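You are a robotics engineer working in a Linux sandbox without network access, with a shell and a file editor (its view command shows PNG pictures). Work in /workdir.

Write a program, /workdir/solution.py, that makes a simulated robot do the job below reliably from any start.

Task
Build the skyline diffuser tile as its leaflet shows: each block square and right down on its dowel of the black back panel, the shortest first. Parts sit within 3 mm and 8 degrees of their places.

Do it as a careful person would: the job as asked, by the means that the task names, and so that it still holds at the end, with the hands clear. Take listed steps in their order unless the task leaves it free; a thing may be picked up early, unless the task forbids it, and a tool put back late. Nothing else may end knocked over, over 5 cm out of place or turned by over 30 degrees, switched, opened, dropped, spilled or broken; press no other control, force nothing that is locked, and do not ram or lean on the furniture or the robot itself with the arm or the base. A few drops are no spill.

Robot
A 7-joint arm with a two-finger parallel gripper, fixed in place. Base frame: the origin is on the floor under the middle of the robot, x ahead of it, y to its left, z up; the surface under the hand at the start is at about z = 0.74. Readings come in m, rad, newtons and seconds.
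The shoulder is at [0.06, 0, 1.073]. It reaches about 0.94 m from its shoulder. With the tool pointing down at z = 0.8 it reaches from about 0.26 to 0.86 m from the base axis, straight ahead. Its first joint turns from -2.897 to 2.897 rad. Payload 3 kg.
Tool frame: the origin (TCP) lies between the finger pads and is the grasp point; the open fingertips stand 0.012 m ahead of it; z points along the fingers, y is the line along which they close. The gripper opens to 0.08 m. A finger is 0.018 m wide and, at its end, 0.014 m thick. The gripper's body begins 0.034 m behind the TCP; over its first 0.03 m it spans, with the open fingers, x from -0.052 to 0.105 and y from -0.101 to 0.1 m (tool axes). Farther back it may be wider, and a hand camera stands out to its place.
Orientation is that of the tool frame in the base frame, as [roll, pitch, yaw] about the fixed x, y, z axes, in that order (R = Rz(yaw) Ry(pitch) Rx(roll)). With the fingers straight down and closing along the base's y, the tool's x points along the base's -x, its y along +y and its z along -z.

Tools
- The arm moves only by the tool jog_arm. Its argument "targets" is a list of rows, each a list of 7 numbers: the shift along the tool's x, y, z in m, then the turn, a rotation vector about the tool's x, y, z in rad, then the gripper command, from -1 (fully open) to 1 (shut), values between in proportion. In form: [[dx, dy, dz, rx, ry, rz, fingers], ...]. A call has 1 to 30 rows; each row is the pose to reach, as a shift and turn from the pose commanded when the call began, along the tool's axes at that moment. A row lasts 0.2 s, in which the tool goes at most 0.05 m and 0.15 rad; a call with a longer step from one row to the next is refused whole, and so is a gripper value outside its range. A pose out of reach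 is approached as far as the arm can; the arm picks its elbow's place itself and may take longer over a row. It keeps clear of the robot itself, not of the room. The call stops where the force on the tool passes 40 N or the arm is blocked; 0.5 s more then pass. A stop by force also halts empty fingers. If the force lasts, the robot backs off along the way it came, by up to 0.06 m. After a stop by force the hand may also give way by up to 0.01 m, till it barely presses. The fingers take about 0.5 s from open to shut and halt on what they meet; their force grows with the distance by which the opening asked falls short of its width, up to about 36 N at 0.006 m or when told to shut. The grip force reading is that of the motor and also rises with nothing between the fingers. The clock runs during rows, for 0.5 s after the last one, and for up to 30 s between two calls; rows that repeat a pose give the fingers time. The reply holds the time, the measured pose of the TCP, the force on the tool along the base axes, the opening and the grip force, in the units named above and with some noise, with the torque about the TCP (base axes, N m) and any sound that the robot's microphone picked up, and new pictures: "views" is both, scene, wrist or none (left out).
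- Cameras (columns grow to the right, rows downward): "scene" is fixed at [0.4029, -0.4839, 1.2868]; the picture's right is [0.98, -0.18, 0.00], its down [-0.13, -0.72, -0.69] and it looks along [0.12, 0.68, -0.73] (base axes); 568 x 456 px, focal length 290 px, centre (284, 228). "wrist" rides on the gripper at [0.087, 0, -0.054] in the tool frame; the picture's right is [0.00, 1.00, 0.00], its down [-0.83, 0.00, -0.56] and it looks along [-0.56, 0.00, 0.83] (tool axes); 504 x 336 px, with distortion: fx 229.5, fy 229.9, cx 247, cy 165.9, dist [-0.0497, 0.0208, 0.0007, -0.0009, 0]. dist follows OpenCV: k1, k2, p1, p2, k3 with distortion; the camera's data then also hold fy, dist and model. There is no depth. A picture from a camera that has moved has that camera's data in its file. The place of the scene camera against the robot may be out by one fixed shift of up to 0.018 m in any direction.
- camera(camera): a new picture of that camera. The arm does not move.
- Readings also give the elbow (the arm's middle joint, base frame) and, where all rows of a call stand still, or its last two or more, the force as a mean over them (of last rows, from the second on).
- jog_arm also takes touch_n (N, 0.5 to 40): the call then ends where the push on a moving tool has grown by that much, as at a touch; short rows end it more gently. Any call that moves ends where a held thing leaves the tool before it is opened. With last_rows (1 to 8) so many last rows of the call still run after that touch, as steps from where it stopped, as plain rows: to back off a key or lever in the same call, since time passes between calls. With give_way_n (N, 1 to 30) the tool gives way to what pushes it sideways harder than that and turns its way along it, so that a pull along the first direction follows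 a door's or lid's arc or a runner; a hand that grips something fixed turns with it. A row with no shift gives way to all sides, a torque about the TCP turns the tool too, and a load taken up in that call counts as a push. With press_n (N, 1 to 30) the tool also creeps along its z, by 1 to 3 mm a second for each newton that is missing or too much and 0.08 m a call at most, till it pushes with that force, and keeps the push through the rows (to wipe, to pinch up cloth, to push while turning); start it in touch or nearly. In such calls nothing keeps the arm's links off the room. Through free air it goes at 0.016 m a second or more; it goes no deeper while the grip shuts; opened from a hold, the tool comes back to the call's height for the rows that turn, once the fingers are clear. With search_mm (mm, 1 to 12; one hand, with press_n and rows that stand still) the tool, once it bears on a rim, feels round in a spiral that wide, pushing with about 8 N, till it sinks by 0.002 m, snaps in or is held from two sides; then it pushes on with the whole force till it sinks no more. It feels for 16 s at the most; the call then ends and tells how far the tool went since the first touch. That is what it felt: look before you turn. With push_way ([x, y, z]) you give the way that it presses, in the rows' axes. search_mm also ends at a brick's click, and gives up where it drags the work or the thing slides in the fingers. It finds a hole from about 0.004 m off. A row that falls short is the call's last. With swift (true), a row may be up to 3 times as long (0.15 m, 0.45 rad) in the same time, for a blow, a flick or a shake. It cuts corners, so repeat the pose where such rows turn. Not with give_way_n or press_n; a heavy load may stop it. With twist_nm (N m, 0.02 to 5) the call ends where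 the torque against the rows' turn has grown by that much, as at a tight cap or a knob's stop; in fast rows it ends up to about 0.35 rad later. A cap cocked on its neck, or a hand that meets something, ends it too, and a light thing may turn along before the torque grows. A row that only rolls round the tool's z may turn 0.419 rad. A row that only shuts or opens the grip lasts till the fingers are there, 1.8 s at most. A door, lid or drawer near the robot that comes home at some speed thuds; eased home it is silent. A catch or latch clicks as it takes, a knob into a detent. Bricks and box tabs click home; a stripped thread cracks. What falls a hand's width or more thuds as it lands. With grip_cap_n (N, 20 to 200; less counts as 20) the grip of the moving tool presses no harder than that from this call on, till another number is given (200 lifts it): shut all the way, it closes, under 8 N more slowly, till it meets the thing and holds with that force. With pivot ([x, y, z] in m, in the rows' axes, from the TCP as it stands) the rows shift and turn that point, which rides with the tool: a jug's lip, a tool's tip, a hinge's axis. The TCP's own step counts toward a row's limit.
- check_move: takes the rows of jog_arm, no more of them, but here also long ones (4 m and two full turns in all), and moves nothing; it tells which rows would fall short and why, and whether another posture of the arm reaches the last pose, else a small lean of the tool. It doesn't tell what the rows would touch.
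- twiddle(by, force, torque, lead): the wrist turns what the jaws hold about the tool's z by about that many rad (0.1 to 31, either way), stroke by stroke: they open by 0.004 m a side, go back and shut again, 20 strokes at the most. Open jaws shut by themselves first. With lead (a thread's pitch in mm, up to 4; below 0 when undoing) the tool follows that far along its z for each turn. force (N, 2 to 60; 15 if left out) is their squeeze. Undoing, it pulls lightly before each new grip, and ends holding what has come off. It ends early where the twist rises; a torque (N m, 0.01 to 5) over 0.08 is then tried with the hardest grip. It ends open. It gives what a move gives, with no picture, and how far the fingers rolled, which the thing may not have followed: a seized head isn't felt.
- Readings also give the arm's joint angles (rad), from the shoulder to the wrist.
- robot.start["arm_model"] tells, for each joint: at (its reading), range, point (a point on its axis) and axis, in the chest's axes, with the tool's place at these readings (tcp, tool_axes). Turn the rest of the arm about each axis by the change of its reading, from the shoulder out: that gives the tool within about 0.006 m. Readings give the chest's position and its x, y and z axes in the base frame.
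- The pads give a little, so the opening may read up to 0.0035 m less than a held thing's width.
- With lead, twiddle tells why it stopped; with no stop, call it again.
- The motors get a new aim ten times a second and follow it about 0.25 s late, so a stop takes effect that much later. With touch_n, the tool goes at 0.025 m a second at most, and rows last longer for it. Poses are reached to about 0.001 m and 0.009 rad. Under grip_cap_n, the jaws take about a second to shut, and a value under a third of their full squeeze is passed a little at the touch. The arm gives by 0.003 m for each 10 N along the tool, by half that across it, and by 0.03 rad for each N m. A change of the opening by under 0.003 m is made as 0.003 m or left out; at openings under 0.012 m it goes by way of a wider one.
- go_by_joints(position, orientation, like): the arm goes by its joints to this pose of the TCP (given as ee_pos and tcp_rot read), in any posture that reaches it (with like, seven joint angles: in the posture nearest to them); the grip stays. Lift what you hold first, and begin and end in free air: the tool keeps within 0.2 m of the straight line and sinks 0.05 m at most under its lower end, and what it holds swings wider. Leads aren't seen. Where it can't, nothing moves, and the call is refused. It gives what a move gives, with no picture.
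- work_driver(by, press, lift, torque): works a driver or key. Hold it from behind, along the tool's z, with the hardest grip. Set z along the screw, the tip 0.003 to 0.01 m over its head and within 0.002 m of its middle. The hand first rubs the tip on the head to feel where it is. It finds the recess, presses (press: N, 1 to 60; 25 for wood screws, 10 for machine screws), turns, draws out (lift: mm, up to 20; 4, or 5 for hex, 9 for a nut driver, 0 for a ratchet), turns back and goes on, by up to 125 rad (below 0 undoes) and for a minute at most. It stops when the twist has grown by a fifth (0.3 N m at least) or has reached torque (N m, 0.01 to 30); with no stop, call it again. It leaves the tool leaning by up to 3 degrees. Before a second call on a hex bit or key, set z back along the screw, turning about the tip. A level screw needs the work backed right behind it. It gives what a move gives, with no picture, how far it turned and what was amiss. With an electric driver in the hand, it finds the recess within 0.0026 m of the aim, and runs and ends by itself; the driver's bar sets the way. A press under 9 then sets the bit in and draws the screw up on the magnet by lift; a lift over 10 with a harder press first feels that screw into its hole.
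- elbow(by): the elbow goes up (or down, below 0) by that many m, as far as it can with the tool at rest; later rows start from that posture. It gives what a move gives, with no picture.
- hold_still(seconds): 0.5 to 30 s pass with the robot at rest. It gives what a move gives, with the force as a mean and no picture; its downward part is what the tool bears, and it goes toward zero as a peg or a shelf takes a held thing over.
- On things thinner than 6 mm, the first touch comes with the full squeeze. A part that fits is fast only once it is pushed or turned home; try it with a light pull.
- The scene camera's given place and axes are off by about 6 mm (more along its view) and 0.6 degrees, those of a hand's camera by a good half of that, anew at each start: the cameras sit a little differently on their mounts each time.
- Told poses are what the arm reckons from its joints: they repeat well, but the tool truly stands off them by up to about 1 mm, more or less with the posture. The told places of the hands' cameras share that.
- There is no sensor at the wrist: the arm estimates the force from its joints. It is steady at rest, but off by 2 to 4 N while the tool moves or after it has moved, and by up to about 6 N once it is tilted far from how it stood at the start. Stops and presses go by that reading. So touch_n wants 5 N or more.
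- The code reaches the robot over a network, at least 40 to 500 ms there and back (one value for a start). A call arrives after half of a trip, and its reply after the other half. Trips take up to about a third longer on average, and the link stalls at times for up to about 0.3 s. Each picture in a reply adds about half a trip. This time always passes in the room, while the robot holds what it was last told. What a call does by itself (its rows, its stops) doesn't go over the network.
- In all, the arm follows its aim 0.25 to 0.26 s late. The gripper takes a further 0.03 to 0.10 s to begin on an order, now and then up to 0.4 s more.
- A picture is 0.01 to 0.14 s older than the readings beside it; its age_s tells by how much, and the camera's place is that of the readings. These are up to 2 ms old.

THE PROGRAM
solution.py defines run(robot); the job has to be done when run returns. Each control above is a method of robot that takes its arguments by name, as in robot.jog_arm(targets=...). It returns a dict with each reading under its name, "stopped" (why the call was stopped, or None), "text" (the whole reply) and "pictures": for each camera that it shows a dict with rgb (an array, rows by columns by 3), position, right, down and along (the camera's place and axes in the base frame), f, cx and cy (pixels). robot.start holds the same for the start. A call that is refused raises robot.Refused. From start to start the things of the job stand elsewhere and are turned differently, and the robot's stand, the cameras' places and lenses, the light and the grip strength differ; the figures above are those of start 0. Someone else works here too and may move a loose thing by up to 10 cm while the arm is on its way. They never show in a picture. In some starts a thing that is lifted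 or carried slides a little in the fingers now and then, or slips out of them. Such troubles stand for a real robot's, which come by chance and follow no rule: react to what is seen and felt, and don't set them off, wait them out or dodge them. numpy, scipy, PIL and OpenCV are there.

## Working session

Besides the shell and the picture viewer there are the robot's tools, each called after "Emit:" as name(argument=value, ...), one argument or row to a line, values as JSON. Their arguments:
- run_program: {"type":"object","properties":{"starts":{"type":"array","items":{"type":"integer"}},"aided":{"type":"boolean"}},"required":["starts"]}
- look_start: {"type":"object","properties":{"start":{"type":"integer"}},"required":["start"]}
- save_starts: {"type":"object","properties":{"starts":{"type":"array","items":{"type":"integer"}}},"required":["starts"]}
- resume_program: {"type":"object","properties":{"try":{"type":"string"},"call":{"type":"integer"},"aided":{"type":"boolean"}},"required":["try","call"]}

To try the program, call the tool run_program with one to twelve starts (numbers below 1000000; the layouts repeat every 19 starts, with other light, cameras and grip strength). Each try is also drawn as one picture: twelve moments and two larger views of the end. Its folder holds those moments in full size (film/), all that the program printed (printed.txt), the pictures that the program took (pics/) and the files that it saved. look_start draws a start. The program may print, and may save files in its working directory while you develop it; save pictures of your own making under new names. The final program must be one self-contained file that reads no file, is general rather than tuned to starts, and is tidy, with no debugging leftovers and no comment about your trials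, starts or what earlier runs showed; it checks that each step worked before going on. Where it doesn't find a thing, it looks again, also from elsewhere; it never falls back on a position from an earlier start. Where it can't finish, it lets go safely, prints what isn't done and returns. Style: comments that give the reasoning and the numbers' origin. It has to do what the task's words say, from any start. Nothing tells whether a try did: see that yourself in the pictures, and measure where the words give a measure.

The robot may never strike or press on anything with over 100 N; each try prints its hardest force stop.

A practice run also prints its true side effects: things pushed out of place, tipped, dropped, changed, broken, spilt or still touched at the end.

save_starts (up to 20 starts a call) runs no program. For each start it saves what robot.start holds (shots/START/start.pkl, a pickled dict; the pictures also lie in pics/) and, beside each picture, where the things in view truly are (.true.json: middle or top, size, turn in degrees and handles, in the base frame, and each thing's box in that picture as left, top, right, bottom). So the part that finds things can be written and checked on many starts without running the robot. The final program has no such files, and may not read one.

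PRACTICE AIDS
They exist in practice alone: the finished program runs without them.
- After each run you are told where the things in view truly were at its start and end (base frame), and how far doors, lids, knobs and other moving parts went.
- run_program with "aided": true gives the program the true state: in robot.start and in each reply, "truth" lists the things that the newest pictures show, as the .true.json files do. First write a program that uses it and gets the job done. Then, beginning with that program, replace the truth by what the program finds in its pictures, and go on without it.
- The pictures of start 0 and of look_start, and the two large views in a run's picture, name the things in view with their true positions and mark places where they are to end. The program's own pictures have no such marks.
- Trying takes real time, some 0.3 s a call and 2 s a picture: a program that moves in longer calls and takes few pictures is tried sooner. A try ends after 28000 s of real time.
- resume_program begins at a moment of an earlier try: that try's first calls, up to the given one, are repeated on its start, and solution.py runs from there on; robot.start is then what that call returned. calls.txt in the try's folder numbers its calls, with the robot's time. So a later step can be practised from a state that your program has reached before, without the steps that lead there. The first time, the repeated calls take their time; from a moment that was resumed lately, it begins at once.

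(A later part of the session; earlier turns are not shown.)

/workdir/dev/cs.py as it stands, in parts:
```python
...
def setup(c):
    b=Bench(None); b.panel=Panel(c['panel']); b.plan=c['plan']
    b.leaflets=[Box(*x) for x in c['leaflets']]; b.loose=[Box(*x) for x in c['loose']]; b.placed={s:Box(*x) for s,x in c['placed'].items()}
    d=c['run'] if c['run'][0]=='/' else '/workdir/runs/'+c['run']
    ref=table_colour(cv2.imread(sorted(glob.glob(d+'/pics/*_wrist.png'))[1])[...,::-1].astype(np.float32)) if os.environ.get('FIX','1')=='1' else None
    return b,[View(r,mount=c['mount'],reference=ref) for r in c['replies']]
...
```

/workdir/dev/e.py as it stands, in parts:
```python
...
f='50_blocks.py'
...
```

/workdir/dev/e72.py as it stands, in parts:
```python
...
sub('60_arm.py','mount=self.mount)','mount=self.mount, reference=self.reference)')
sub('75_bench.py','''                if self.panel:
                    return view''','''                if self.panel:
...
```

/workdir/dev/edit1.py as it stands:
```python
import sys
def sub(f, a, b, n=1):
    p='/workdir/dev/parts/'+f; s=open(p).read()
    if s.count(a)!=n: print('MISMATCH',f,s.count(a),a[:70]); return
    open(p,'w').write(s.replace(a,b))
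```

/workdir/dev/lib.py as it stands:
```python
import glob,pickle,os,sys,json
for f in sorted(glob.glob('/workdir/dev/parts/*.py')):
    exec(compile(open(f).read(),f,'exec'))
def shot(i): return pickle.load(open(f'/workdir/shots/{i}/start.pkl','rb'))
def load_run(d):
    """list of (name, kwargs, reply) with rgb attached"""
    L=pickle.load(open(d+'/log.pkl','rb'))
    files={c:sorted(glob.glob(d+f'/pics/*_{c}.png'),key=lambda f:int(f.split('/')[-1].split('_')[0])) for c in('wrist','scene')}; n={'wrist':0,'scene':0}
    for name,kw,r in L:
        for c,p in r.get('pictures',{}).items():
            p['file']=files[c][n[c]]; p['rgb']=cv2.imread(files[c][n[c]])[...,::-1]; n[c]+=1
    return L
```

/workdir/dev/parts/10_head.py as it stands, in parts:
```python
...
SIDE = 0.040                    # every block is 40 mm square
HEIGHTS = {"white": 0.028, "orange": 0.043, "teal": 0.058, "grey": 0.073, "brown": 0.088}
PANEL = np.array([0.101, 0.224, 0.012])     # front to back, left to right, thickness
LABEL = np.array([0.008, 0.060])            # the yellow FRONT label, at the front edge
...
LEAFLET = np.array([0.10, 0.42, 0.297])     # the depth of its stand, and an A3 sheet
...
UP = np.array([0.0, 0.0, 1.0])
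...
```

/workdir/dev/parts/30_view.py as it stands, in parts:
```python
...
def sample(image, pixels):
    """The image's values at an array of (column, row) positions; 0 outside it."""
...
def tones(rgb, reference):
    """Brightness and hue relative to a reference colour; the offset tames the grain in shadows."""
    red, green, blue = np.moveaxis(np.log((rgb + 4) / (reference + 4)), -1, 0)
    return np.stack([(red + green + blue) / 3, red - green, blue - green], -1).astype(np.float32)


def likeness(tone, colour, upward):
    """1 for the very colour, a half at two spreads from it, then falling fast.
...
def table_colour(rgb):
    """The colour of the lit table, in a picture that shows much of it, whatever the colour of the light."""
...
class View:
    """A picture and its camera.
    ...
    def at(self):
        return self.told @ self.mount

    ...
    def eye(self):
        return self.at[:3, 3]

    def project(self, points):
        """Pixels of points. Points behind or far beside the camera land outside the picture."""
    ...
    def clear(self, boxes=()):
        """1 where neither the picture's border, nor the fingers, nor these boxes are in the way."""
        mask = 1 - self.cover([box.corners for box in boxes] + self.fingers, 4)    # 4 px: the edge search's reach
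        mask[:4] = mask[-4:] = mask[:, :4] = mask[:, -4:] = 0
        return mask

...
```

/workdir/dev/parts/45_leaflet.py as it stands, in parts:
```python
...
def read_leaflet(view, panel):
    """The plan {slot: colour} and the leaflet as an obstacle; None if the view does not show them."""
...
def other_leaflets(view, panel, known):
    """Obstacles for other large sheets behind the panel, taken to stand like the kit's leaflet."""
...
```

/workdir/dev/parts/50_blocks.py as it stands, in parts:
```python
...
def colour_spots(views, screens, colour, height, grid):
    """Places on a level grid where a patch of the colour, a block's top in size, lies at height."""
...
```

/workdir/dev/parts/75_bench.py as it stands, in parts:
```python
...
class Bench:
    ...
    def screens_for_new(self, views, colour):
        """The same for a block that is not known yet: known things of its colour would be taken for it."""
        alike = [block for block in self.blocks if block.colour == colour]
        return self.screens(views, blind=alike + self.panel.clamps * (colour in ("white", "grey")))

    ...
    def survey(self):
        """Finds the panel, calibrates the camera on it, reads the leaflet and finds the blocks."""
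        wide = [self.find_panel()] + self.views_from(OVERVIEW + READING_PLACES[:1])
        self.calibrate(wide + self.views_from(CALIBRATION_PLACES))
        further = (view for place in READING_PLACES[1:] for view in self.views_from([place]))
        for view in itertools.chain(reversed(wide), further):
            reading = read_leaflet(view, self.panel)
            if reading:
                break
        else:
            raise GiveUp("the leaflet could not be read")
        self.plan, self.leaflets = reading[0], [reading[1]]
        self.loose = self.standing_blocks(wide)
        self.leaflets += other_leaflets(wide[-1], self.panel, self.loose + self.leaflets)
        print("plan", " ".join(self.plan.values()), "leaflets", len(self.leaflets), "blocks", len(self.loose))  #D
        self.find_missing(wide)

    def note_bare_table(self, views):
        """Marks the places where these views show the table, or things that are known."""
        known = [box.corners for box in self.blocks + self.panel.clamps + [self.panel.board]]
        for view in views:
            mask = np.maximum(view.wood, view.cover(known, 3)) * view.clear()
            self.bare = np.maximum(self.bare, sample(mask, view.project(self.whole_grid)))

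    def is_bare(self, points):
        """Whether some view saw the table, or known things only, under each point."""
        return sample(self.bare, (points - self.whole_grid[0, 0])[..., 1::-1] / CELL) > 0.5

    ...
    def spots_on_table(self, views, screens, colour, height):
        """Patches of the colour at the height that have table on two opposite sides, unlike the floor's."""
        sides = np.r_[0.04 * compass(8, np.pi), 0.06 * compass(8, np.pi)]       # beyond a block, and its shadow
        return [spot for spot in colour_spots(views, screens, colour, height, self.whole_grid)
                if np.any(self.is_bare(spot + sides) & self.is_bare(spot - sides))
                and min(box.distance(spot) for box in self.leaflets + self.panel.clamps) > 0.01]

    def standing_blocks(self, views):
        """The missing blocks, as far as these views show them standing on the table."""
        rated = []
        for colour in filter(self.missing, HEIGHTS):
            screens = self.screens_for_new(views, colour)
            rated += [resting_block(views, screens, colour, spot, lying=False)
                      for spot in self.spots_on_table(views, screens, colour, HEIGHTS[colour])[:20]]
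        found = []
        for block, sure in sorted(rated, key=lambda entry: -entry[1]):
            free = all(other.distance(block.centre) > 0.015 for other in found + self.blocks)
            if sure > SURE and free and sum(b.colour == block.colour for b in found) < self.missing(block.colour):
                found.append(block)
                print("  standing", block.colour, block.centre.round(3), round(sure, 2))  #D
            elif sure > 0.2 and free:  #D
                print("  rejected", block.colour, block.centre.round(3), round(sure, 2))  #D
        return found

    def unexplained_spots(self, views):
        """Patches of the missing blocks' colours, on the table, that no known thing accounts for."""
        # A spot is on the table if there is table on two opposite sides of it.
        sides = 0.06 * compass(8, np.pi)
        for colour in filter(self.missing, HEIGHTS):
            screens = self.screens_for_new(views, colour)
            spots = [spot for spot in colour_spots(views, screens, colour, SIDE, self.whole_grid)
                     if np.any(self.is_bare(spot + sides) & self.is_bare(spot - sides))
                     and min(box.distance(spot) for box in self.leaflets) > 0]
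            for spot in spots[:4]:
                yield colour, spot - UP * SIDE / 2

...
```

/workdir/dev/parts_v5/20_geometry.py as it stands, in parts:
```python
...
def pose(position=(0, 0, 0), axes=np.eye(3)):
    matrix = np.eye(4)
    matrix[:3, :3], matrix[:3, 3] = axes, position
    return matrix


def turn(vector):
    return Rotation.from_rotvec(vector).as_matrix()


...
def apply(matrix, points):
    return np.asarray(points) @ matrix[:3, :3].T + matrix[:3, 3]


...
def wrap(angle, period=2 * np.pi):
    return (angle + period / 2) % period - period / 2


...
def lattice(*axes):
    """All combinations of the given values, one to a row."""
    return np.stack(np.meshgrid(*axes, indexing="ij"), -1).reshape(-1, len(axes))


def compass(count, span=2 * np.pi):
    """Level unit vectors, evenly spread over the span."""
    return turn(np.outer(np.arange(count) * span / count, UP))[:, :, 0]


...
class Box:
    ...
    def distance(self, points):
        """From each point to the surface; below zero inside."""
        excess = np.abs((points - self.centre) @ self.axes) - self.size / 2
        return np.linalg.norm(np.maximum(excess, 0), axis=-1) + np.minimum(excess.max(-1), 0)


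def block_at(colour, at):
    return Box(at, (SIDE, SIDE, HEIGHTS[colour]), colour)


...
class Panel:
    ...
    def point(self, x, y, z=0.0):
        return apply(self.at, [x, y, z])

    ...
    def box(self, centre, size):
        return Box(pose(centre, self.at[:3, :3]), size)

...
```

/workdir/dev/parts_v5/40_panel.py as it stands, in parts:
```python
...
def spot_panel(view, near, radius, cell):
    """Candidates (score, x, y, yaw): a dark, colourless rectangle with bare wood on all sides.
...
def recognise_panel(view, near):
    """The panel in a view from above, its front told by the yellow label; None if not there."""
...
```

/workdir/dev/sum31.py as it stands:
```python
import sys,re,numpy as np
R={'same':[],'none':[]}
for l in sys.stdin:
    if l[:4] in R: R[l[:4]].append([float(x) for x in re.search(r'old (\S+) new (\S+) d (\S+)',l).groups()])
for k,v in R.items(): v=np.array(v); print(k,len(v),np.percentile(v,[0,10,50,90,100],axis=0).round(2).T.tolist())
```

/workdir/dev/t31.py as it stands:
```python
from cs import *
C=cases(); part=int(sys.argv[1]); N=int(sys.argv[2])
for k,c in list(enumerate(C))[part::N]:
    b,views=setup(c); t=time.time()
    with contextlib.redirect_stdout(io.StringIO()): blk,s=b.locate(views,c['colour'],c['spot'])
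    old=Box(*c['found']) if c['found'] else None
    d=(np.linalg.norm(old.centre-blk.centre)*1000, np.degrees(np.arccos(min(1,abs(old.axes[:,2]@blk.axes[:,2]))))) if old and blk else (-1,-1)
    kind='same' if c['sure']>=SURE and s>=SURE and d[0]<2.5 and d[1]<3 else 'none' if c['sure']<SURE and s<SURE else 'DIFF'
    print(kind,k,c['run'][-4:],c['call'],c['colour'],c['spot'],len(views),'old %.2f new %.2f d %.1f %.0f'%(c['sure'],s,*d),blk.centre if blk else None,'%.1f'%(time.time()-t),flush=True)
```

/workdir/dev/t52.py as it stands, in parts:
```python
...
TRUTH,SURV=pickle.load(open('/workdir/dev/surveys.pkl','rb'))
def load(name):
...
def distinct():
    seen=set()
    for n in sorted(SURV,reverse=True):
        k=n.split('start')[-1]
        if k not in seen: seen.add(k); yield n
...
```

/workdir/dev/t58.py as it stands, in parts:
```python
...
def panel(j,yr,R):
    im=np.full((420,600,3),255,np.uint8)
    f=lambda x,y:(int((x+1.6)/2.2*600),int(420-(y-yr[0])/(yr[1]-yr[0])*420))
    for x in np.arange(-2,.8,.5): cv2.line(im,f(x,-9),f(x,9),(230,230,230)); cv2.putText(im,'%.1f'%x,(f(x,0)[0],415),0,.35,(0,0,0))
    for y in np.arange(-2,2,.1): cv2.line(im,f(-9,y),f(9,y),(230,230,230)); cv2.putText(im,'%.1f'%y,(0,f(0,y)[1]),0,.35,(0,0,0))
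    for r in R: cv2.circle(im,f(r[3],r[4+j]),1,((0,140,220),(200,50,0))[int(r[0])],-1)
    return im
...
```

```bash
cd /workdir/dev; export OMP_NUM_THREADS=1 OPENBLAS_NUM_THREADS=1; cat > e74.py <<'E'
from edit1 import sub
sub('75_bench.py','HEIGHTS[colour])[:20]]','HEIGHTS[colour])]')
sub('75_bench.py','''        # A spot is on the table if there is table on two opposite sides of it.
        sides = 0.06 * compass(8, np.pi)
        for colour in filter(self.missing, HEIGHTS):
            screens = self.screens_for_new(views, colour)
            spots = [spot for spot in colour_spots(views, screens, colour, SIDE, self.whole_grid)
                     if np.any(self.is_bare(spot + sides) & self.is_bare(spot - sides))
                     and min(box.distance(spot) for box in self.leaflets) > 0]
''','''        for colour in filter(self.missing, HEIGHTS):
            spots = self.spots_on_table(views, self.screens_for_new(views, colour), colour, SIDE)
''')
sub('75_bench.py','''        self.loose = self.standing_blocks(wide)
        self.leaflets += other_leaflets(wide[-1], self.panel, self.loose + self.leaflets)
''','''        self.note_bare_table(wide)
        self.loose = self.standing_blocks(wide)
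        sheets = (other_leaflets(view, self.panel, self.loose + self.leaflets) for view in reversed(wide))
        self.leaflets += next(filter(None, sheets), [])
''')
E
python3 e74.py; cat > t63.py <<'E'
# collect searches with fallen blocks from aided runs
from t52 import *
out=[]
for n in sorted(SURV):
    if not n[:3] in('019','021','022','023','009','011','012'): continue
    L=load_run('/workdir/runs/'+n); last=None; seq=[]
    for i,(name,kw,r) in enumerate(L):
        if 'ee_pos' in r and name not in('check_move','camera'): last=r
        if name=='camera' and i>45 and 'truth' in r:
            if last['ee_pos'][2]>1.1: seq.append({**last,**r})
            else: seq=[]
            if len(seq)==2:
                T={(t['name'],tuple(np.round(t['centre'],2))):t for s in seq for t in s['truth'] if 'diffuser block' in t['name']}
                if any(t['tilt']>20 for t in T.values()): out.append((n,i,list(seq),list(T.values())))
pickle.dump(out,open('searches.pkl','wb')); print(len(out), sorted(set(o[0] for o in out)))
E
python3 t63.py; cat > t64.py <<'E'
from t52 import *
S=pickle.load(open('searches.pkl','rb')); part=int(sys.argv[1]); cache={}
for n,i,seq,T in S[part::2]:
    if n not in cache:
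        b,V,T0=load(n); b.loose=T0; b.leaflets+=other_leaflets(V[-1],b.panel,T0+b.leaflets); b.note_bare_table(V); cache={n:(b,V,b.bare)}
    b,V,b.bare=cache[n]
    views=[View(r,mount=V[0].mount,reference=V[0].reference) for r in seq]
    up=[t for t in T if t['tilt']<5]; fallen=[t for t in T if t['tilt']>20]
    b.loose=[block_at(t['name'].split()[0],pose(t['centre'],turn(np.radians(t['yaw'])*UP))) for t in up]
    b.note_bare_table(views)
    for t in fallen:
        c=t['name'].split()[0]; b.missing=lambda x:x==c
        sp=[s for _,s in b.unexplained_spots(views)]
        d=[np.linalg.norm((s-t['centre'])[:2]) for s in sp]; k=[j for j,x in enumerate(d) if x<.05]
        print(n[1:3]+n[9:],i,c,'rank',k[0] if k else 'NONE','of',len(sp),'d %.0f'%(1000*d[k[0]]) if k else '',apply(np.linalg.inv(b.panel.at),t['centre']).round(2).tolist(),t['tilt'],'| false',[apply(np.linalg.inv(b.panel.at),s).round(2)[:2].tolist() for s,x in zip(sp,d) if x>.05][:3])
E
(python3 t64.py 0 >/tmp/o0 & python3 t64.py 1 >/tmp/o1; wait); cat /tmp/o0 /tmp/o1 | awk '{print $3,$5}' | sort | uniq -c | tr '\n' ';'; cat /tmp/o0 /tmp/o1 | grep -v "rank 0" | sort | cut -c1-170
```

```text
136 ['009_start26', '012_start19', '012_start20', '022_start18', '022_start3', '022_start7', '022_start9', '023_start10', '023_start15', '023_start16', '023_start3', '023_start4', '023_start7']
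      4 brown 0;     30 brown 1;     10 brown 2;      3 brown 3;      1 brown NONE;      5 grey 0;      8 grey 1;     15 grey 2;     14 grey 3;      1 grey NONE;     71 orange 0;     44 teal 0;      4 white 0;      1 white 1;0926 82 white rank 1 of 4 d 5 [0.08, 0.11, 0.01] 90 | false [[0.13, -0.26], [0.13, -0.14], [0.11, -0.02]]
2218 979 brown rank 3 of 4 d 31 [0.12, -0.25, 0.01] 90 | false [[0.36, -0.37], [0.37, 0.26], [-0.28, -0.51]]
223 1002 brown rank 1 of 4 d 29 [-0.02, -0.16, 0.01] 90 | false [[0.36, -0.38], [-0.15, 0.3]]
223 1002 grey rank 1 of 4 d 31 [0.12, -0.2, 0.01] 90 | false [[-0.11, -0.52], [0.16, -0.32]]
223 1018 brown rank 3 of 4 d 28 [-0.02, -0.16, 0.01] 90 | false [[0.36, -0.38], [-0.27, 0.22], [-0.27, 0.14]]
223 1018 grey rank 2 of 4 d 29 [0.12, -0.2, 0.01] 90 | false [[-0.11, -0.52], [-0.11, -0.57]]
223 1034 brown rank 1 of 4 d 29 [-0.02, -0.16, 0.01] 90 | false [[0.36, -0.38], [0.12, 0.3]]
223 1034 grey rank 2 of 4 d 31 [0.12, -0.2, 0.01] 90 | false [[-0.11, -0.58], [-0.11, -0.58]]
223 303 brown rank 1 of 4 d 29 [-0.02, -0.16, 0.01] 90 | false [[0.36, -0.38], [0.12, 0.3]]
223 391 brown rank 1 of 4 d 34 [-0.02, -0.16, 0.01] 90 | false [[0.36, -0.38], [0.12, 0.3]]
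223 437 brown rank 1 of 4 d 28 [-0.02, -0.16, 0.01] 90 | false [[0.36, -0.38], [-0.16, 0.3]]
223 437 grey rank 2 of 4 d 29 [0.12, -0.2, 0.01] 90 | false [[-0.11, -0.52], [-0.11, -0.57]]
223 470 brown rank 1 of 4 d 33 [-0.02, -0.16, 0.01] 90 | false [[0.36, -0.38], [-0.16, 0.3]]
223 470 grey rank 2 of 4 d 29 [0.12, -0.2, 0.01] 90 | false [[-0.11, -0.57], [-0.11, -0.52]]
223 485 brown rank 1 of 4 d 29 [-0.02, -0.16, 0.01] 90 | false [[0.36, -0.38], [0.12, 0.3]]
223 485 grey rank 2 of 4 d 29 [0.12, -0.2, 0.01] 90 | false [[-0.11, -0.58], [-0.11, -0.58], [-0.11, -0.52]]
223 500 brown rank 2 of 4 d 29 [-0.02, -0.16, 0.01] 90 | false [[0.36, -0.38], [0.32, -0.35]]
223 500 grey rank 2 of 4 d 27 [0.12, -0.2, 0.01] 90 | false [[-0.11, -0.52], [-0.11, -0.57], [0.28, -0.33]]
223 515 brown rank 1 of 4 d 29 [-0.02, -0.16, 0.01] 90 | false [[0.36, -0.38], [0.12, 0.3]]
223 515 grey rank 2 of 4 d 27 [0.12, -0.2, 0.01] 90 | false [[-0.11, -0.57], [-0.11, -0.51], [0.16, -0.32]]
223 530 brown rank 3 of 4 d 29 [-0.02, -0.16, 0.01] 90 | false [[0.36, -0.38], [-0.27, 0.18], [-0.27, 0.14]]
223 530 grey rank 3 of 4 d 31 [0.12, -0.2, 0.01] 90 | false [[-0.11, -0.58], [-0.11, -0.58], [-0.11, -0.52]]
223 545 brown rank 1 of 4 d 28 [-0.02, -0.16, 0.01] 90 | false [[0.36, -0.38], [-0.16, 0.3]]
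223 545 grey rank NONE of 4  [0.12, -0.2, 0.01] 90 | false [[-0.1, -0.58], [-0.1, -0.58], [-0.11, -0.52]]
223 560 brown rank 1 of 4 d 29 [-0.02, -0.16, 0.01] 90 | false [[0.36, -0.38], [0.12, 0.3]]
223 575 brown rank NONE of 4  [-0.02, -0.16, 0.01] 90 | false [[0.36, -0.38], [-0.27, 0.21], [-0.27, 0.14]]
223 575 grey rank 1 of 4 d 27 [0.12, -0.2, 0.01] 90 | false [[0.15, -0.38], [0.16, -0.32], [-0.11, -0.51]]
223 590 brown rank 2 of 4 d 35 [-0.02, -0.16, 0.01] 90 | false [[0.36, -0.38], [0.12, 0.3]]
223 590 grey rank 2 of 4 d 27 [0.12, -0.2, 0.01] 90 | false [[0.15, -0.38], [-0.12, 0.32], [0.16, -0.32]]
223 605 brown rank 1 of 4 d 29 [-0.02, -0.16, 0.01] 90 | false [[0.36, -0.38], [0.12, 0.3]]
223 605 grey rank 2 of 4 d 27 [0.12, -0.2, 0.01] 90 | false [[-0.11, -0.52], [-0.11, -0.57], [0.16, -0.32]]
223 620 brown rank 1 of 4 d 28 [-0.02, -0.16, 0.01] 90 | false [[0.36, -0.38], [0.12, 0.3]]
223 620 grey rank 1 of 4 d 29 [0.12, -0.2, 0.01] 90 | false [[0.15, -0.38], [0.16, -0.32], [-0.11, -0.51]]
223 635 brown rank 1 of 4 d 26 [-0.02, -0.16, 0.01] 90 | false [[0.36, -0.38], [0.12, 0.3]]
223 635 grey rank 3 of 4 d 27 [0.12, -0.2, 0.01] 90 | false [[-0.12, 0.32], [-0.11, -0.57], [-0.11, -0.52]]
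223 650 brown rank 1 of 4 d 29 [-0.02, -0.16, 0.01] 90 | false [[0.36, -0.38], [0.12, 0.3]]
223 665 brown rank 1 of 4 d 28 [-0.02, -0.16, 0.01] 90 | false [[0.36, -0.38], [-0.16, 0.3]]
223 665 grey rank 3 of 4 d 29 [0.12, -0.2, 0.01] 90 | false [[-0.11, -0.52], [-0.1, -0.58], [-0.1, -0.58]]
223 680 brown rank 1 of 4 d 35 [-0.02, -0.16, 0.01] 90 | false [[0.36, -0.38], [-0.16, 0.3]]
223 680 grey rank 3 of 4 d 18 [0.12, -0.2, 0.01] 90 | false [[-0.11, -0.58], [-0.11, -0.58], [-0.11, -0.52]]
223 695 brown rank 2 of 4 d 29 [-0.02, -0.16, 0.01] 90 | false [[0.36, -0.38], [0.31, -0.35]]
223 695 grey rank 2 of 4 d 27 [0.12, -0.2, 0.01] 90 | false [[-0.11, -0.52], [-0.11, -0.57], [0.16, -0.32]]
223 710 brown rank 2 of 4 d 28 [-0.02, -0.16, 0.01] 90 | false [[0.36, -0.38], [0.32, -0.35]]
223 710 grey rank 3 of 4 d 31 [0.12, -0.2, 0.01] 90 | false [[-0.11, -0.58], [-0.11, -0.58], [-0.11, -0.51]]
223 725 brown rank 2 of 4 d 29 [-0.02, -0.16, 0.01] 90 | false [[0.36, -0.38], [0.12, 0.3]]
223 725 grey rank 2 of 4 d 27 [0.12, -0.2, 0.01] 90 | false [[-0.1, -0.58], [-0.1, -0.58], [-0.11, -0.52]]
223 740 brown rank 1 of 4 d 29 [-0.02, -0.16, 0.01] 90 | false [[0.36, -0.38], [0.12, 0.3]]
223 740 grey rank 3 of 4 d 27 [0.12, -0.2, 0.01] 90 | false [[0.15, -0.38], [-0.11, -0.51], [-0.11, -0.57]]
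223 755 brown rank 1 of 4 d 28 [-0.02, -0.16, 0.01] 90 | false [[0.36, -0.38], [-0.16, 0.3]]
223 755 grey rank 3 of 4 d 31 [0.12, -0.2, 0.01] 90 | false [[-0.11, -0.52], [-0.11, -0.57], [0.16, -0.32]]
223 770 brown rank 1 of 4 d 26 [-0.02, -0.16, 0.01] 90 | false [[0.36, -0.38], [-0.15, 0.3]]
223 770 grey rank 3 of 4 d 18 [0.12, -0.2, 0.01] 90 | false [[-0.11, -0.58], [-0.11, -0.58], [-0.11, -0.52]]
223 785 brown rank 2 of 4 d 29 [-0.02, -0.16, 0.01] 90 | false [[0.36, -0.38], [-0.27, 0.22], [0.12, 0.3]]
223 785 grey rank 3 of 4 d 27 [0.12, -0.2, 0.01] 90 | false [[0.15, -0.38], [-0.11, -0.57], [-0.11, -0.51]]
223 800 brown rank 2 of 4 d 29 [-0.02, -0.16, 0.01] 90 | false [[0.36, -0.38], [0.12, 0.3]]
223 800 grey rank 1 of 4 d 27 [0.12, -0.2, 0.01] 90 | false [[-0.12, 0.32], [-0.11, -0.52], [0.16, -0.32]]
223 815 brown rank 2 of 4 d 26 [-0.02, -0.16, 0.01] 90 | false [[0.36, -0.38], [-0.27, 0.21]]
223 815 grey rank 3 of 4 d 29 [0.12, -0.2, 0.01] 90 | false [[-0.11, -0.58], [-0.11, -0.58], [-0.11, -0.52]]
223 830 brown rank 1 of 4 d 29 [-0.02, -0.16, 0.01] 90 | false [[0.36, -0.38], [0.12, 0.3]]
223 830 grey rank 2 of 4 d 27 [0.12, -0.2, 0.01] 90 | false [[-0.11, -0.58], [-0.11, -0.58], [-0.11, -0.52]]
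223 845 brown rank 1 of 4 d 29 [-0.02, -0.16, 0.01] 90 | false [[0.36, -0.38], [-0.16, 0.3]]
223 845 grey rank 2 of 4 d 31 [0.12, -0.2, 0.01] 90 | false [[-0.11, -0.52], [-0.11, -0.57]]
223 860 brown rank 1 of 4 d 29 [-0.02, -0.16, 0.01] 90 | false [[0.36, -0.38], [0.12, 0.3]]
223 875 brown rank 1 of 4 d 29 [-0.02, -0.16, 0.01] 90 | false [[0.36, -0.38], [0.12, 0.3]]
223 875 grey rank 2 of 4 d 29 [0.12, -0.2, 0.01] 90 | false [[-0.11, -0.57], [-0.11, -0.52]]
223 890 brown rank 2 of 4 d 28 [-0.02, -0.16, 0.01] 90 | false [[0.36, -0.38], [-0.27, 0.22], [-0.27, 0.13]]
223 890 grey rank 3 of 4 d 29 [0.12, -0.2, 0.01] 90 | false [[-0.11, -0.58], [-0.11, -0.58], [-0.11, -0.52]]
223 906 brown rank 1 of 4 d 29 [-0.02, -0.16, 0.01] 90 | false [[0.36, -0.38], [0.12, 0.3]]
223 906 grey rank 1 of 4 d 29 [0.12, -0.2, 0.01] 90 | false [[-0.11, -0.52], [0.16, -0.32], [-0.11, -0.57]]
223 922 brown rank 1 of 4 d 36 [-0.02, -0.16, 0.01] 90 | false [[0.36, -0.38], [-0.16, 0.3]]
223 922 grey rank 3 of 4 d 18 [0.12, -0.2, 0.01] 90 | false [[-0.11, -0.58], [-0.11, -0.58], [-0.11, -0.52]]
223 938 brown rank 1 of 4 d 29 [-0.02, -0.16, 0.01] 90 | false [[0.36, -0.38], [0.12, 0.3]]
223 938 grey rank 1 of 4 d 31 [0.12, -0.2, 0.01] 90 | false [[-0.11, -0.57], [-0.11, -0.51]]
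223 954 brown rank 1 of 4 d 29 [-0.02, -0.16, 0.01] 90 | false [[0.36, -0.38], [0.12, 0.3]]
223 954 grey rank 2 of 4 d 27 [0.12, -0.2, 0.01] 90 | false [[0.15, -0.38], [-0.11, -0.57], [-0.11, -0.51]]
223 970 brown rank 1 of 4 d 26 [-0.02, -0.16, 0.01] 90 | false [[0.36, -0.38], [0.12, 0.3]]
223 970 grey rank 3 of 4 d 29 [0.12, -0.2, 0.01] 90 | false [[-0.11, -0.58], [-0.11, -0.58], [-0.11, -0.52]]
223 986 brown rank 1 of 4 d 26 [-0.02, -0.16, 0.01] 90 | false [[0.36, -0.38], [-0.16, 0.3]]
223 986 grey rank 3 of 4 d 27 [0.12, -0.2, 0.01] 90 | false [[-0.11, -0.52], [-0.11, -0.57], [-0.12, 0.32]]
229 652 grey rank 1 of 4 d 18 [-0.04, -0.19, 0.01] 90 | false [[0.15, -0.39], [-0.11, -0.59]]
229 863 grey rank 1 of 4 d 18 [-0.1, -0.23, 0.01] 90 | false [[0.15, -0.39], [-0.11, -0.59]]
233 175 brown rank 1 of 4 d 28 [0.02, -0.29, 0.01] 90 | false [[0.36, -0.38], [-0.27, 0.21], [0.12, 0.3]]
234 49 brown rank 2 of 4 d 31 [-0.08, -0.03, 0.01] 90 | false [[-0.28, 0.21], [-0.28, 0.14], [0.12, -0.17]]
```

```bash
cd /workdir/dev; export OMP_NUM_THREADS=1 OPENBLAS_NUM_THREADS=1; cat > e75.py <<'E'
from edit1 import sub
sub('75_bench.py','''        """Patches of the missing blocks' colours, on the table, that no known thing accounts for."""
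        for colour in filter(self.missing, HEIGHTS):
            spots = self.spots_on_table(views, self.screens_for_new(views, colour), colour, SIDE)
            for spot in spots[:4]:
                yield colour, spot - UP * SIDE / 2
''','''        """Patches of the missing blocks' colours where the table was bare before, but is covered now."""
        for colour in filter(self.missing, HEIGHTS):
            spots = self.spots_on_table(views, self.screens_for_new(views, colour), colour, SIDE)
            spots = [spot for spot in spots if self.is_bare(spot)
                     and not all(sample(view.wood + 1 - view.clear(), view.project(spot - UP * SIDE)) for view in views)]
            for spot in spots[:4]:
                yield colour, spot - UP * SIDE / 2
''')
E
python3 e75.py; python3 - <<'E'
s=open('/workdir/dev/parts/75_bench.py').read()
s=s.replace('''                     and not all(sample(view.wood + 1 - view.clear(), view.project(spot - UP * SIDE)) for view in views)]''','''                     and any(sample(view.clear() - view.wood, view.project(spot - UP * SIDE)) > 0.5 for view in views)]''')
open('/workdir/dev/parts/75_bench.py','w').write(s)
E
(python3 t64.py 0 >/tmp/o0 & python3 t64.py 1 >/tmp/o1; wait); cat /tmp/o0 /tmp/o1 | awk '{print $3,$5}' | sort | uniq -c | tr '\n' ';'; cat /tmp/o0 /tmp/o1 | grep -v "rank 0" | awk '!s[$1 $3 $5]++' | sort | cut -c1-170
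```

```text
     42 brown 0;      6 brown 1;     43 grey 0;     71 orange 0;     44 teal 0;      5 white 0;2218 979 brown rank 1 of 4 d 31 [0.12, -0.25, 0.01] 90 | false [[0.37, 0.26], [0.36, -0.29]]
223 590 brown rank 1 of 4 d 35 [-0.02, -0.16, 0.01] 90 | false [[0.12, 0.3], [-0.16, 0.3]]
234 49 brown rank 1 of 4 d 31 [-0.08, -0.03, 0.01] 90 | false [[-0.28, 0.14], [0.11, 0.3]]
```

```bash
cd /workdir/dev; export OMP_NUM_THREADS=1 OPENBLAS_NUM_THREADS=1; sed -i "s|d=c\['run'\] if c\['run'\]\[0\]=='/' else '/workdir/runs/'+c\['run'\]|d=c['run']|" cs.py; time (python3 t31.py 0 2 >/tmp/o0 & python3 t31.py 1 2 >/tmp/o1; wait); cat /tmp/o0 /tmp/o1 | python3 sum31.py; grep -h DIFF /tmp/o0 /tmp/o1 | cut -c1-150
```

```text
same 67 [[0.34, 0.5, 0.64, 0.78, 0.91], [0.32, 0.53, 0.66, 0.8, 0.92], [0.0, 0.0, 0.0, 0.04, 0.2]]
none 57 [[0.0, 0.02, 0.07, 0.22, 0.29], [-0.02, 0.0, 0.03, 0.06, 0.17], [-1.0, -1.0, 87.0, 143.72, 239.2]]
DIFF 28 1008 475 orange [0.509 0.011 0.76 ] 4 old 0.13 new 0.39 d 8.7 0 [0.519 0.026 0.774] 3.7
DIFF 34 1008 602 white [ 0.749 -0.001  0.76 ] 4 old 0.43 new 0.00 d -1.0 -1 None 4.4
DIFF 36 1008 646 orange [0.521 0.023 0.762] 4 old 0.21 new 0.46 d 0.6 0 [0.518 0.026 0.773] 3.6
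DIFF 42 1008 778 orange [0.521 0.024 0.762] 4 old 0.21 new 0.44 d 0.6 0 [0.518 0.026 0.773] 3.6
DIFF 98 1014 618 brown [0.347 0.589 0.76 ] 4 old 0.24 new 0.36 d 33.9 90 [0.309 0.579 0.785] 4.6
DIFF 57 1008 1119 orange [0.523 0.031 0.762] 4 old 0.51 new 0.60 d 2.6 77 [0.519 0.026 0.773] 3.7
DIFF 107 1014 764 brown [0.344 0.589 0.76 ] 4 old 0.05 new 0.40 d 61.8 90 [0.309 0.578 0.785] 4.4
DIFF 115 1014 897 brown [0.347 0.589 0.76 ] 4 old 0.19 new 0.41 d 33.7 90 [0.309 0.579 0.785] 4.5
DIFF 123 1014 1033 brown [0.344 0.586 0.76 ] 4 old 0.22 new 0.38 d 34.0 89 [0.309 0.579 0.785] 4.5
real	3m21.951s
user	6m28.649s
sys	0m7.418s
```

```bash
cd /workdir/dev; export OMP_NUM_THREADS=1 OPENBLAS_NUM_THREADS=1; sed -n 104,121p parts/40_panel.py; cat > t65.py <<'E'
from t52 import *
import io,contextlib
P={SURV[n]['lay']:SURV[n]['panel'] for n in sorted(SURV) if not n.endswith('start19')}
part=int(sys.argv[1])
if part==0:
    o=[]
    for i in range(38):
        st=shot(i); r=[]
        for c in('scene','wrist'):
            sp=spot_panel(View(st,c),(0.4,0),0.7,0.005)[:2]
            r+=[(round(s[0],2),np.hypot(*(np.array(s[1:3])-P[i%19][:2,3]))<.05) for s in sp]
        r.sort(reverse=True); o.append('%d:%s'%(i,'%.2f'%r[0][0] if r and r[0][1] else r))
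    print(' '.join(o))
rng=np.random.default_rng(part)
names=[n for n in distinct() if n[:3] in('024','020')][part::2]
for n in names:
    b,V,T=load(n); g=np.exp(rng.choice([-1,1],3)*(.22,0,.25)+rng.uniform(-.6,.1))
    for v in V: v.rgb=np.clip(v.rgb*g+rng.normal(0,3,v.rgb.shape),0,255).round().astype(np.float32)
    ref=table_colour(V[0].rgb)
    for v in V: v.reference=ref
    m=V[0].mount; V[0].mount=np.eye(4)
    p=recognise_panel(V[0],b.panel.at[:3,3]+(.03,-.02,0)); V[0].mount=m
    q=next(filter(None,(read_leaflet(v,b.panel) for v in reversed(V))),None)
    b.note_bare_table(V)
    with contextlib.redirect_stdout(io.StringIO()): F=b.standing_blocks(V)
    ok=sum(any(f.colour==t.colour and np.linalg.norm(f.centre-t.centre)<.006 for f in F) for t in T)
    o=other_leaflets(V[-1],b.panel,F+b.leaflets)
    print(n[9:],g.round(2),'panel',p is not None and abs(wrap(p.yaw-b.panel.yaw))<.05,'plan',q and q[0]==b.plan,'blocks',ok,len(F),[(apply(np.linalg.inv(b.panel.at),apply(x.at,LEAFLET*(-.5,.5,-.5)))[:2]*1000).round().tolist() for x in o],flush=True)
E
time (python3 t65.py 0 >/tmp/o0 & python3 t65.py 1 >/tmp/o1; wait); cat /tmp/o0 /tmp/o1
```

```text
def recognise_panel(view, near):
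    """The panel in a view from above, its front told by the yellow label; None if not there."""
    spots = spot_panel(view, near, 0.12, 0.002)
    if not spots:
        return None
    _, x, y, yaw = spots[0]
    leeway = [0.01, 0.01, 0.005, 0, 0, 0.05]        # it lies level
    rough = Panel(pose((x, y, TABLE + PANEL[2]), turn(yaw * UP)))
    panel, _ = fit_panel([view], rough, leeway, np.zeros(6), (5, 3, 2))
    label = lattice([(LABEL[0] - PANEL[0]) / 2], np.linspace(-0.4, 0.4, 9) * LABEL[1], [0])
    front, back = (sample(view.tone, view.project(apply(panel.at, side * label)))[:, 2].mean() for side in (1, -1))
    if back < front:        # yellow has the least blue
        panel = Panel(panel.at @ QUARTER_TURNS[2])
    panel, share = fit_panel([view], panel, leeway, np.zeros(6), (3, 2))
    return panel if share > 0.5 and abs(front - back) > 0.25 else None


0:0.35 1:0.45 2:0.37 3:0.39 4:0.33 5:0.28 6:0.42 7:0.31 8:0.44 9:0.35 10:0.40 11:0.42 12:0.45 13:0.45 14:0.41 15:0.41 16:0.36 17:0.38 18:0.29 19:0.36 20:0.38 21:0.41 22:0.30 23:0.33 24:0.42 25:0.43 26:0.38 27:0.36 28:0.37 29:0.40 30:0.41 31:0.38 32:0.31 33:0.43 34:0.32 35:0.42 36:0.42 37:0.37
2011 [0.7  0.56 0.73] panel False plan True blocks 10 10 []
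2009 [0.65 0.81 1.04] panel False plan True blocks 10 10 [[139.0, -394.0]]
2007 [1.36 1.09 0.85] panel True plan True blocks 7 7 []
2005 [0.85 1.06 1.36] panel True plan True blocks 10 10 [[143.0, -349.0]]
2003 [0.86 1.07 1.38] panel True plan True blocks 10 10 [[142.0, -340.0]]
2001 [0.87 0.69 0.89] panel True plan True blocks 10 10 [[137.0, -342.0]]
1018 [1.09 0.87 1.12] panel True plan True blocks 10 10 []
1016 [0.63 0.79 0.61] panel True plan True blocks 10 10 [[143.0, -345.0]]
1012 [0.91 0.73 0.93] panel True plan True blocks 10 10 [[143.0, -343.0]]
1010 [0.69 0.86 1.1 ] panel True plan True blocks 10 10 []
2010 [0.49 0.61 0.78] panel True plan True blocks 10 10 []
2008 [0.96 0.77 0.99] panel True plan True blocks 10 10 [[145.0, -347.0]]
2006 [0.58 0.72 0.92] panel True plan True blocks 10 10 [[143.0, -343.0]]
2004 [0.77 0.96 1.23] panel True plan True blocks 10 10 [[144.0, -344.0]]
2002 [0.55 0.68 0.87] panel True plan True blocks 10 10 [[141.0, -336.0]]
2000 [0.93 0.75 0.58] panel True plan True blocks 10 10 [[143.0, -344.0]]
1017 [1.2  0.97 0.75] panel True plan True blocks 10 10 [[143.0, -350.0]]
1015 [0.64 0.79 0.62] panel True plan True blocks 10 10 [[145.0, -344.0]]
1011 [0.56 0.69 0.54] panel True plan True blocks 10 10 [[139.0, -342.0]]
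1009 [1.02 0.82 0.64] panel True plan True blocks 10 10 [[143.0, -345.0]]
real	3m34.915s
user	6m30.249s
sys	0m2.988s
```

```bash
cd /workdir/dev; export OMP_NUM_THREADS=1 OPENBLAS_NUM_THREADS=1; cat > t66.py <<'E'
from t52 import *
import lib
rng=np.random.default_rng(0); ims=[]
fp=lib.fit_panel
def spy(*a):
    r=fp(*a); print('share %.2f'%r[1],end=' '); return r
lib.fit_panel=spy
for k,g in(('2011',(.7,.56,.73)),('2009',(.65,.81,1.04)),('1018',(1.09,.87,1.12)),('2010',(.49,.61,.78))):
  for noisy in(0,1):
    b,V,T=load('024_start'+k if k[0]=='2' else '020_start'+k)
    if noisy:
        for v in V: v.rgb=np.clip(v.rgb*g+rng.normal(0,3,v.rgb.shape),0,255).round().astype(np.float32)
    ref=table_colour(V[0].rgb)
    for v in V: v.reference=ref
    m=V[0].mount; V[0].mount=np.eye(4); print(k,noisy,end=' ')
    p=recognise_panel(V[0],b.panel.at[:3,3]+(.03,-.02,0)); V[0].mount=m
    label = lattice([(LABEL[0] - PANEL[0]) / 2], np.linspace(-0.4, 0.4, 9) * LABEL[1], [0])
    print(p is not None,[round(float(sample(V[0].tone, V[0].project(apply(b.panel.at, side * label)))[:, 2].mean()),2) for side in (1, -1)],[round(s[0],2) for s in spot_panel(V[0],b.panel.at[:3,3]+(.03,-.02,0),.12,.002)])
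    v=V[-1]; paper=(likeness(v.tone,"white",0.7)>0.6)&(v.wood<v.clear(T+b.leaflets))
    if noisy: ims.append(np.hstack([V[0].rgb[...,::-1],v.rgb[...,::-1]*(1-.5*paper[...,None])+paper[...,None]*np.array([127,0,0])]))
cv2.imwrite('/tmp/a.png',cv2.resize(np.vstack(ims),None,fx=.8,fy=.8))
E
python3 t66.py
```

```text
2011 0 share 0.89 share 0.99 True [-0.37, 0.32] [np.float32(0.21), np.float32(0.17)]
2011 1 share 0.00 share 0.00 False [-0.3, 0.39] [np.float32(0.17), np.float32(0.15), np.float32(0.05)]
2009 0 share 0.98 share 0.98 True [-0.37, 0.3] [np.float32(0.47)]
2009 1 share 0.06 share 0.08 False [-0.31, 0.35] [np.float32(0.2)]
1018 0 share 1.00 share 1.00 True [-0.38, 0.27] [np.float32(0.5), np.float32(0.1)]
1018 1 share 1.00 share 1.00 True [-0.33, 0.3] [np.float32(0.4), np.float32(0.1)]
2010 0 share 0.94 share 0.94 True [-0.37, 0.25] [np.float32(0.46)]
2010 1 share 0.91 share 0.91 True [-0.31, 0.28] [np.float32(0.27)][ WARN:0@5.648] global loadsave.cpp:1063 imwrite_ Unsupported depth image for selected encoder is fallbacked to CV_8U.
```

View /tmp/a.png

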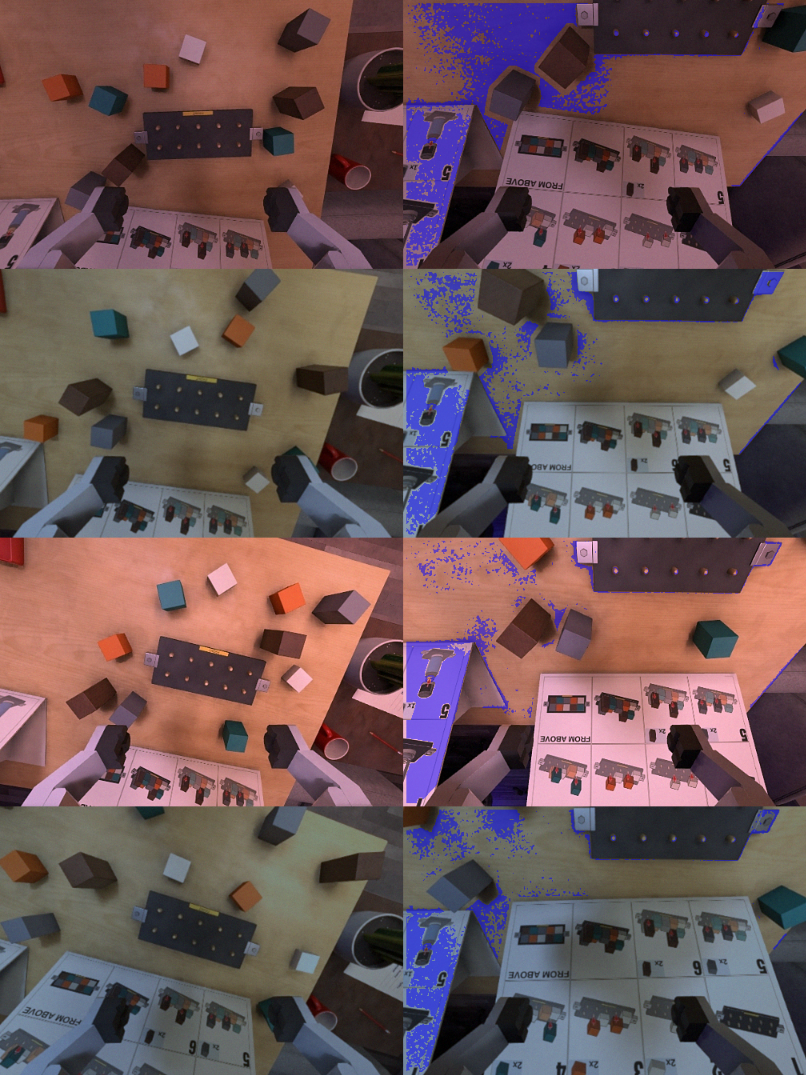

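```bash
cd /workdir/dev; export OMP_NUM_THREADS=1 OPENBLAS_NUM_THREADS=1; cat > t67.py <<'E'
from t52 import *
np.set_printoptions(precision=3,suppress=True,linewidth=170)
rng=np.random.default_rng(0)
def est(rgb,share,bright):
    pixels = cv2.GaussianBlur(rgb, (0, 0), 0.9).reshape(-1, 3) + 1
    redness, yellow = np.log(pixels[:, 0] / pixels[:, 1]), np.maximum(pixels[:, 1] - pixels[:, 2], 0)
    counts, edges = np.histogram(redness, np.arange(-1, 1, 0.01), weights=yellow ** 2)
    m=abs(redness - edges[np.argmax(gaussian_filter1d(counts, 4))]) < (0.12 if share else .08)
    if share: yellow=yellow*m; return np.median(pixels[yellow >= share * np.percentile(yellow, 97.5)], axis=0)
    p=pixels[m]; return np.median(p[p[:,1]>np.percentile(p[:,1],bright)],axis=0)
E={'old':lambda r:est(r,.72,0),'y.4':lambda r:est(r,.4,0),'b0':lambda r:est(r,0,0),'b30':lambda r:est(r,0,30),'b50':lambda r:est(r,0,50)}
rows={k:[] for k in E}
for n in distinct():
    k=int(n.split('start')[-1])
    if k==19: continue
    b,V,T=load(n); S=[]
    for iv,v in enumerate(V):
        cl=v.clear(T+b.panel.clamps+[b.panel.board])
        W=np.array([b.panel.point(x,y,-.012) for x,y in rng.uniform((-.2,-.45),(.17,.25),(200,2))]); W=W[(W-b.panel.at[:3,3])@b.panel.at[:3,1]>-.33]
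        W=W[sample(cl*v.clear(b.leaflets),v.project(W))>.99]
        P=apply(b.leaflets[0].at,np.c_[np.full(150,-.05),rng.uniform(-.19,.19,150),rng.uniform(-.14,.13,150)])
        sm=cv2.GaussianBlur(v.rgb,(0,0),.9); g=sm.mean(-1); flat=(cv2.erode(g,np.ones((5,5)))>.88*cv2.dilate(g,np.ones((31,31)))).astype(np.float32)
        P=P[sample(cl*flat,v.project(P))>.99][:40]
        for kind,Q in((0,W),(1,P)):
            if len(Q): S+=[(kind,*t) for t in sample(sm,v.project(Q))]
    S=np.array(S)
    for syn in(0,1):
        g=np.exp(rng.choice([-1,1],3)*(.15,0,.2)+rng.uniform(-.5,0)) if syn else np.ones(3)
        for name,f in E.items():
            ref=f((V[0].rgb*g).clip(0,255).astype(np.float32)); t=tones((S[:,1:]*g).clip(0,255),ref)
            rows[name].append(np.c_[S[:,0],np.full(len(S),k),np.full(len(S),syn),t])
for name,R in rows.items():
    R=np.concatenate(R); X=R[:,3:]; w,p=R[:,0]==0,R[:,0]==1
    a=np.linalg.solve(np.cov(X[w].T)+np.cov(X[p].T),X[p].mean(0)-X[w].mean(0)); a/=a[2]
    for lab,d in(('blue',X[:,2]-.2*np.maximum(X[:,0],-.4)),('lda%s'%a.round(2),X@a)):
        per=np.array([[np.percentile(d[w&(R[:,1]==k)&(R[:,2]==s)],90),np.percentile(d[p&(R[:,1]==k)&(R[:,2]==s)],10)] for k in set(R[:,1]) for s in(0,1)])
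        print(name,lab,'wood90 by run',np.percentile(per[:,0],[50,90,100]),'paper10',np.percentile(per[:,1],[0,10,50]),'mean wood',X[w].mean(0))
E
python3 t67.py
```

```text
old blue wood90 by run [0.049 0.101 0.191] paper10 [0.13  0.163 0.2  ] mean wood [-0.035  0.003  0.003]
old lda[-0.13 -0.08  1.  ] wood90 by run [0.049 0.1   0.183] paper10 [0.148 0.171 0.209] mean wood [-0.035  0.003  0.003]
y.4 blue wood90 by run [0.035 0.062 0.086] paper10 [0.113 0.141 0.177] mean wood [-0.01   0.011 -0.013]
y.4 lda[-0.16 -0.2   1.  ] wood90 by run [0.04  0.064 0.086] paper10 [0.128 0.157 0.194] mean wood [-0.01   0.011 -0.013]
b0 blue wood90 by run [0.036 0.058 0.088] paper10 [0.122 0.14  0.175] mean wood [ 0.014  0.006 -0.007]
b0 lda[-0.15 -0.2   1.  ] wood90 by run [0.044 0.066 0.095] paper10 [0.143 0.162 0.2  ] mean wood [ 0.014  0.006 -0.007]
b30 blue wood90 by run [0.041 0.06  0.084] paper10 [0.122 0.143 0.185] mean wood [-0.041  0.01  -0.014]
b30 lda[-0.16 -0.16  1.  ] wood90 by run [0.043 0.062 0.084] paper10 [0.132 0.161 0.2  ] mean wood [-0.041  0.01  -0.014]
b50 blue wood90 by run [0.043 0.063 0.081] paper10 [0.113 0.152 0.184] mean wood [-0.074  0.009 -0.018]
b50 lda[-0.15 -0.09  1.  ] wood90 by run [0.042 0.063 0.08 ] paper10 [0.114 0.159 0.196] mean wood [-0.074  0.009 -0.018]
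```

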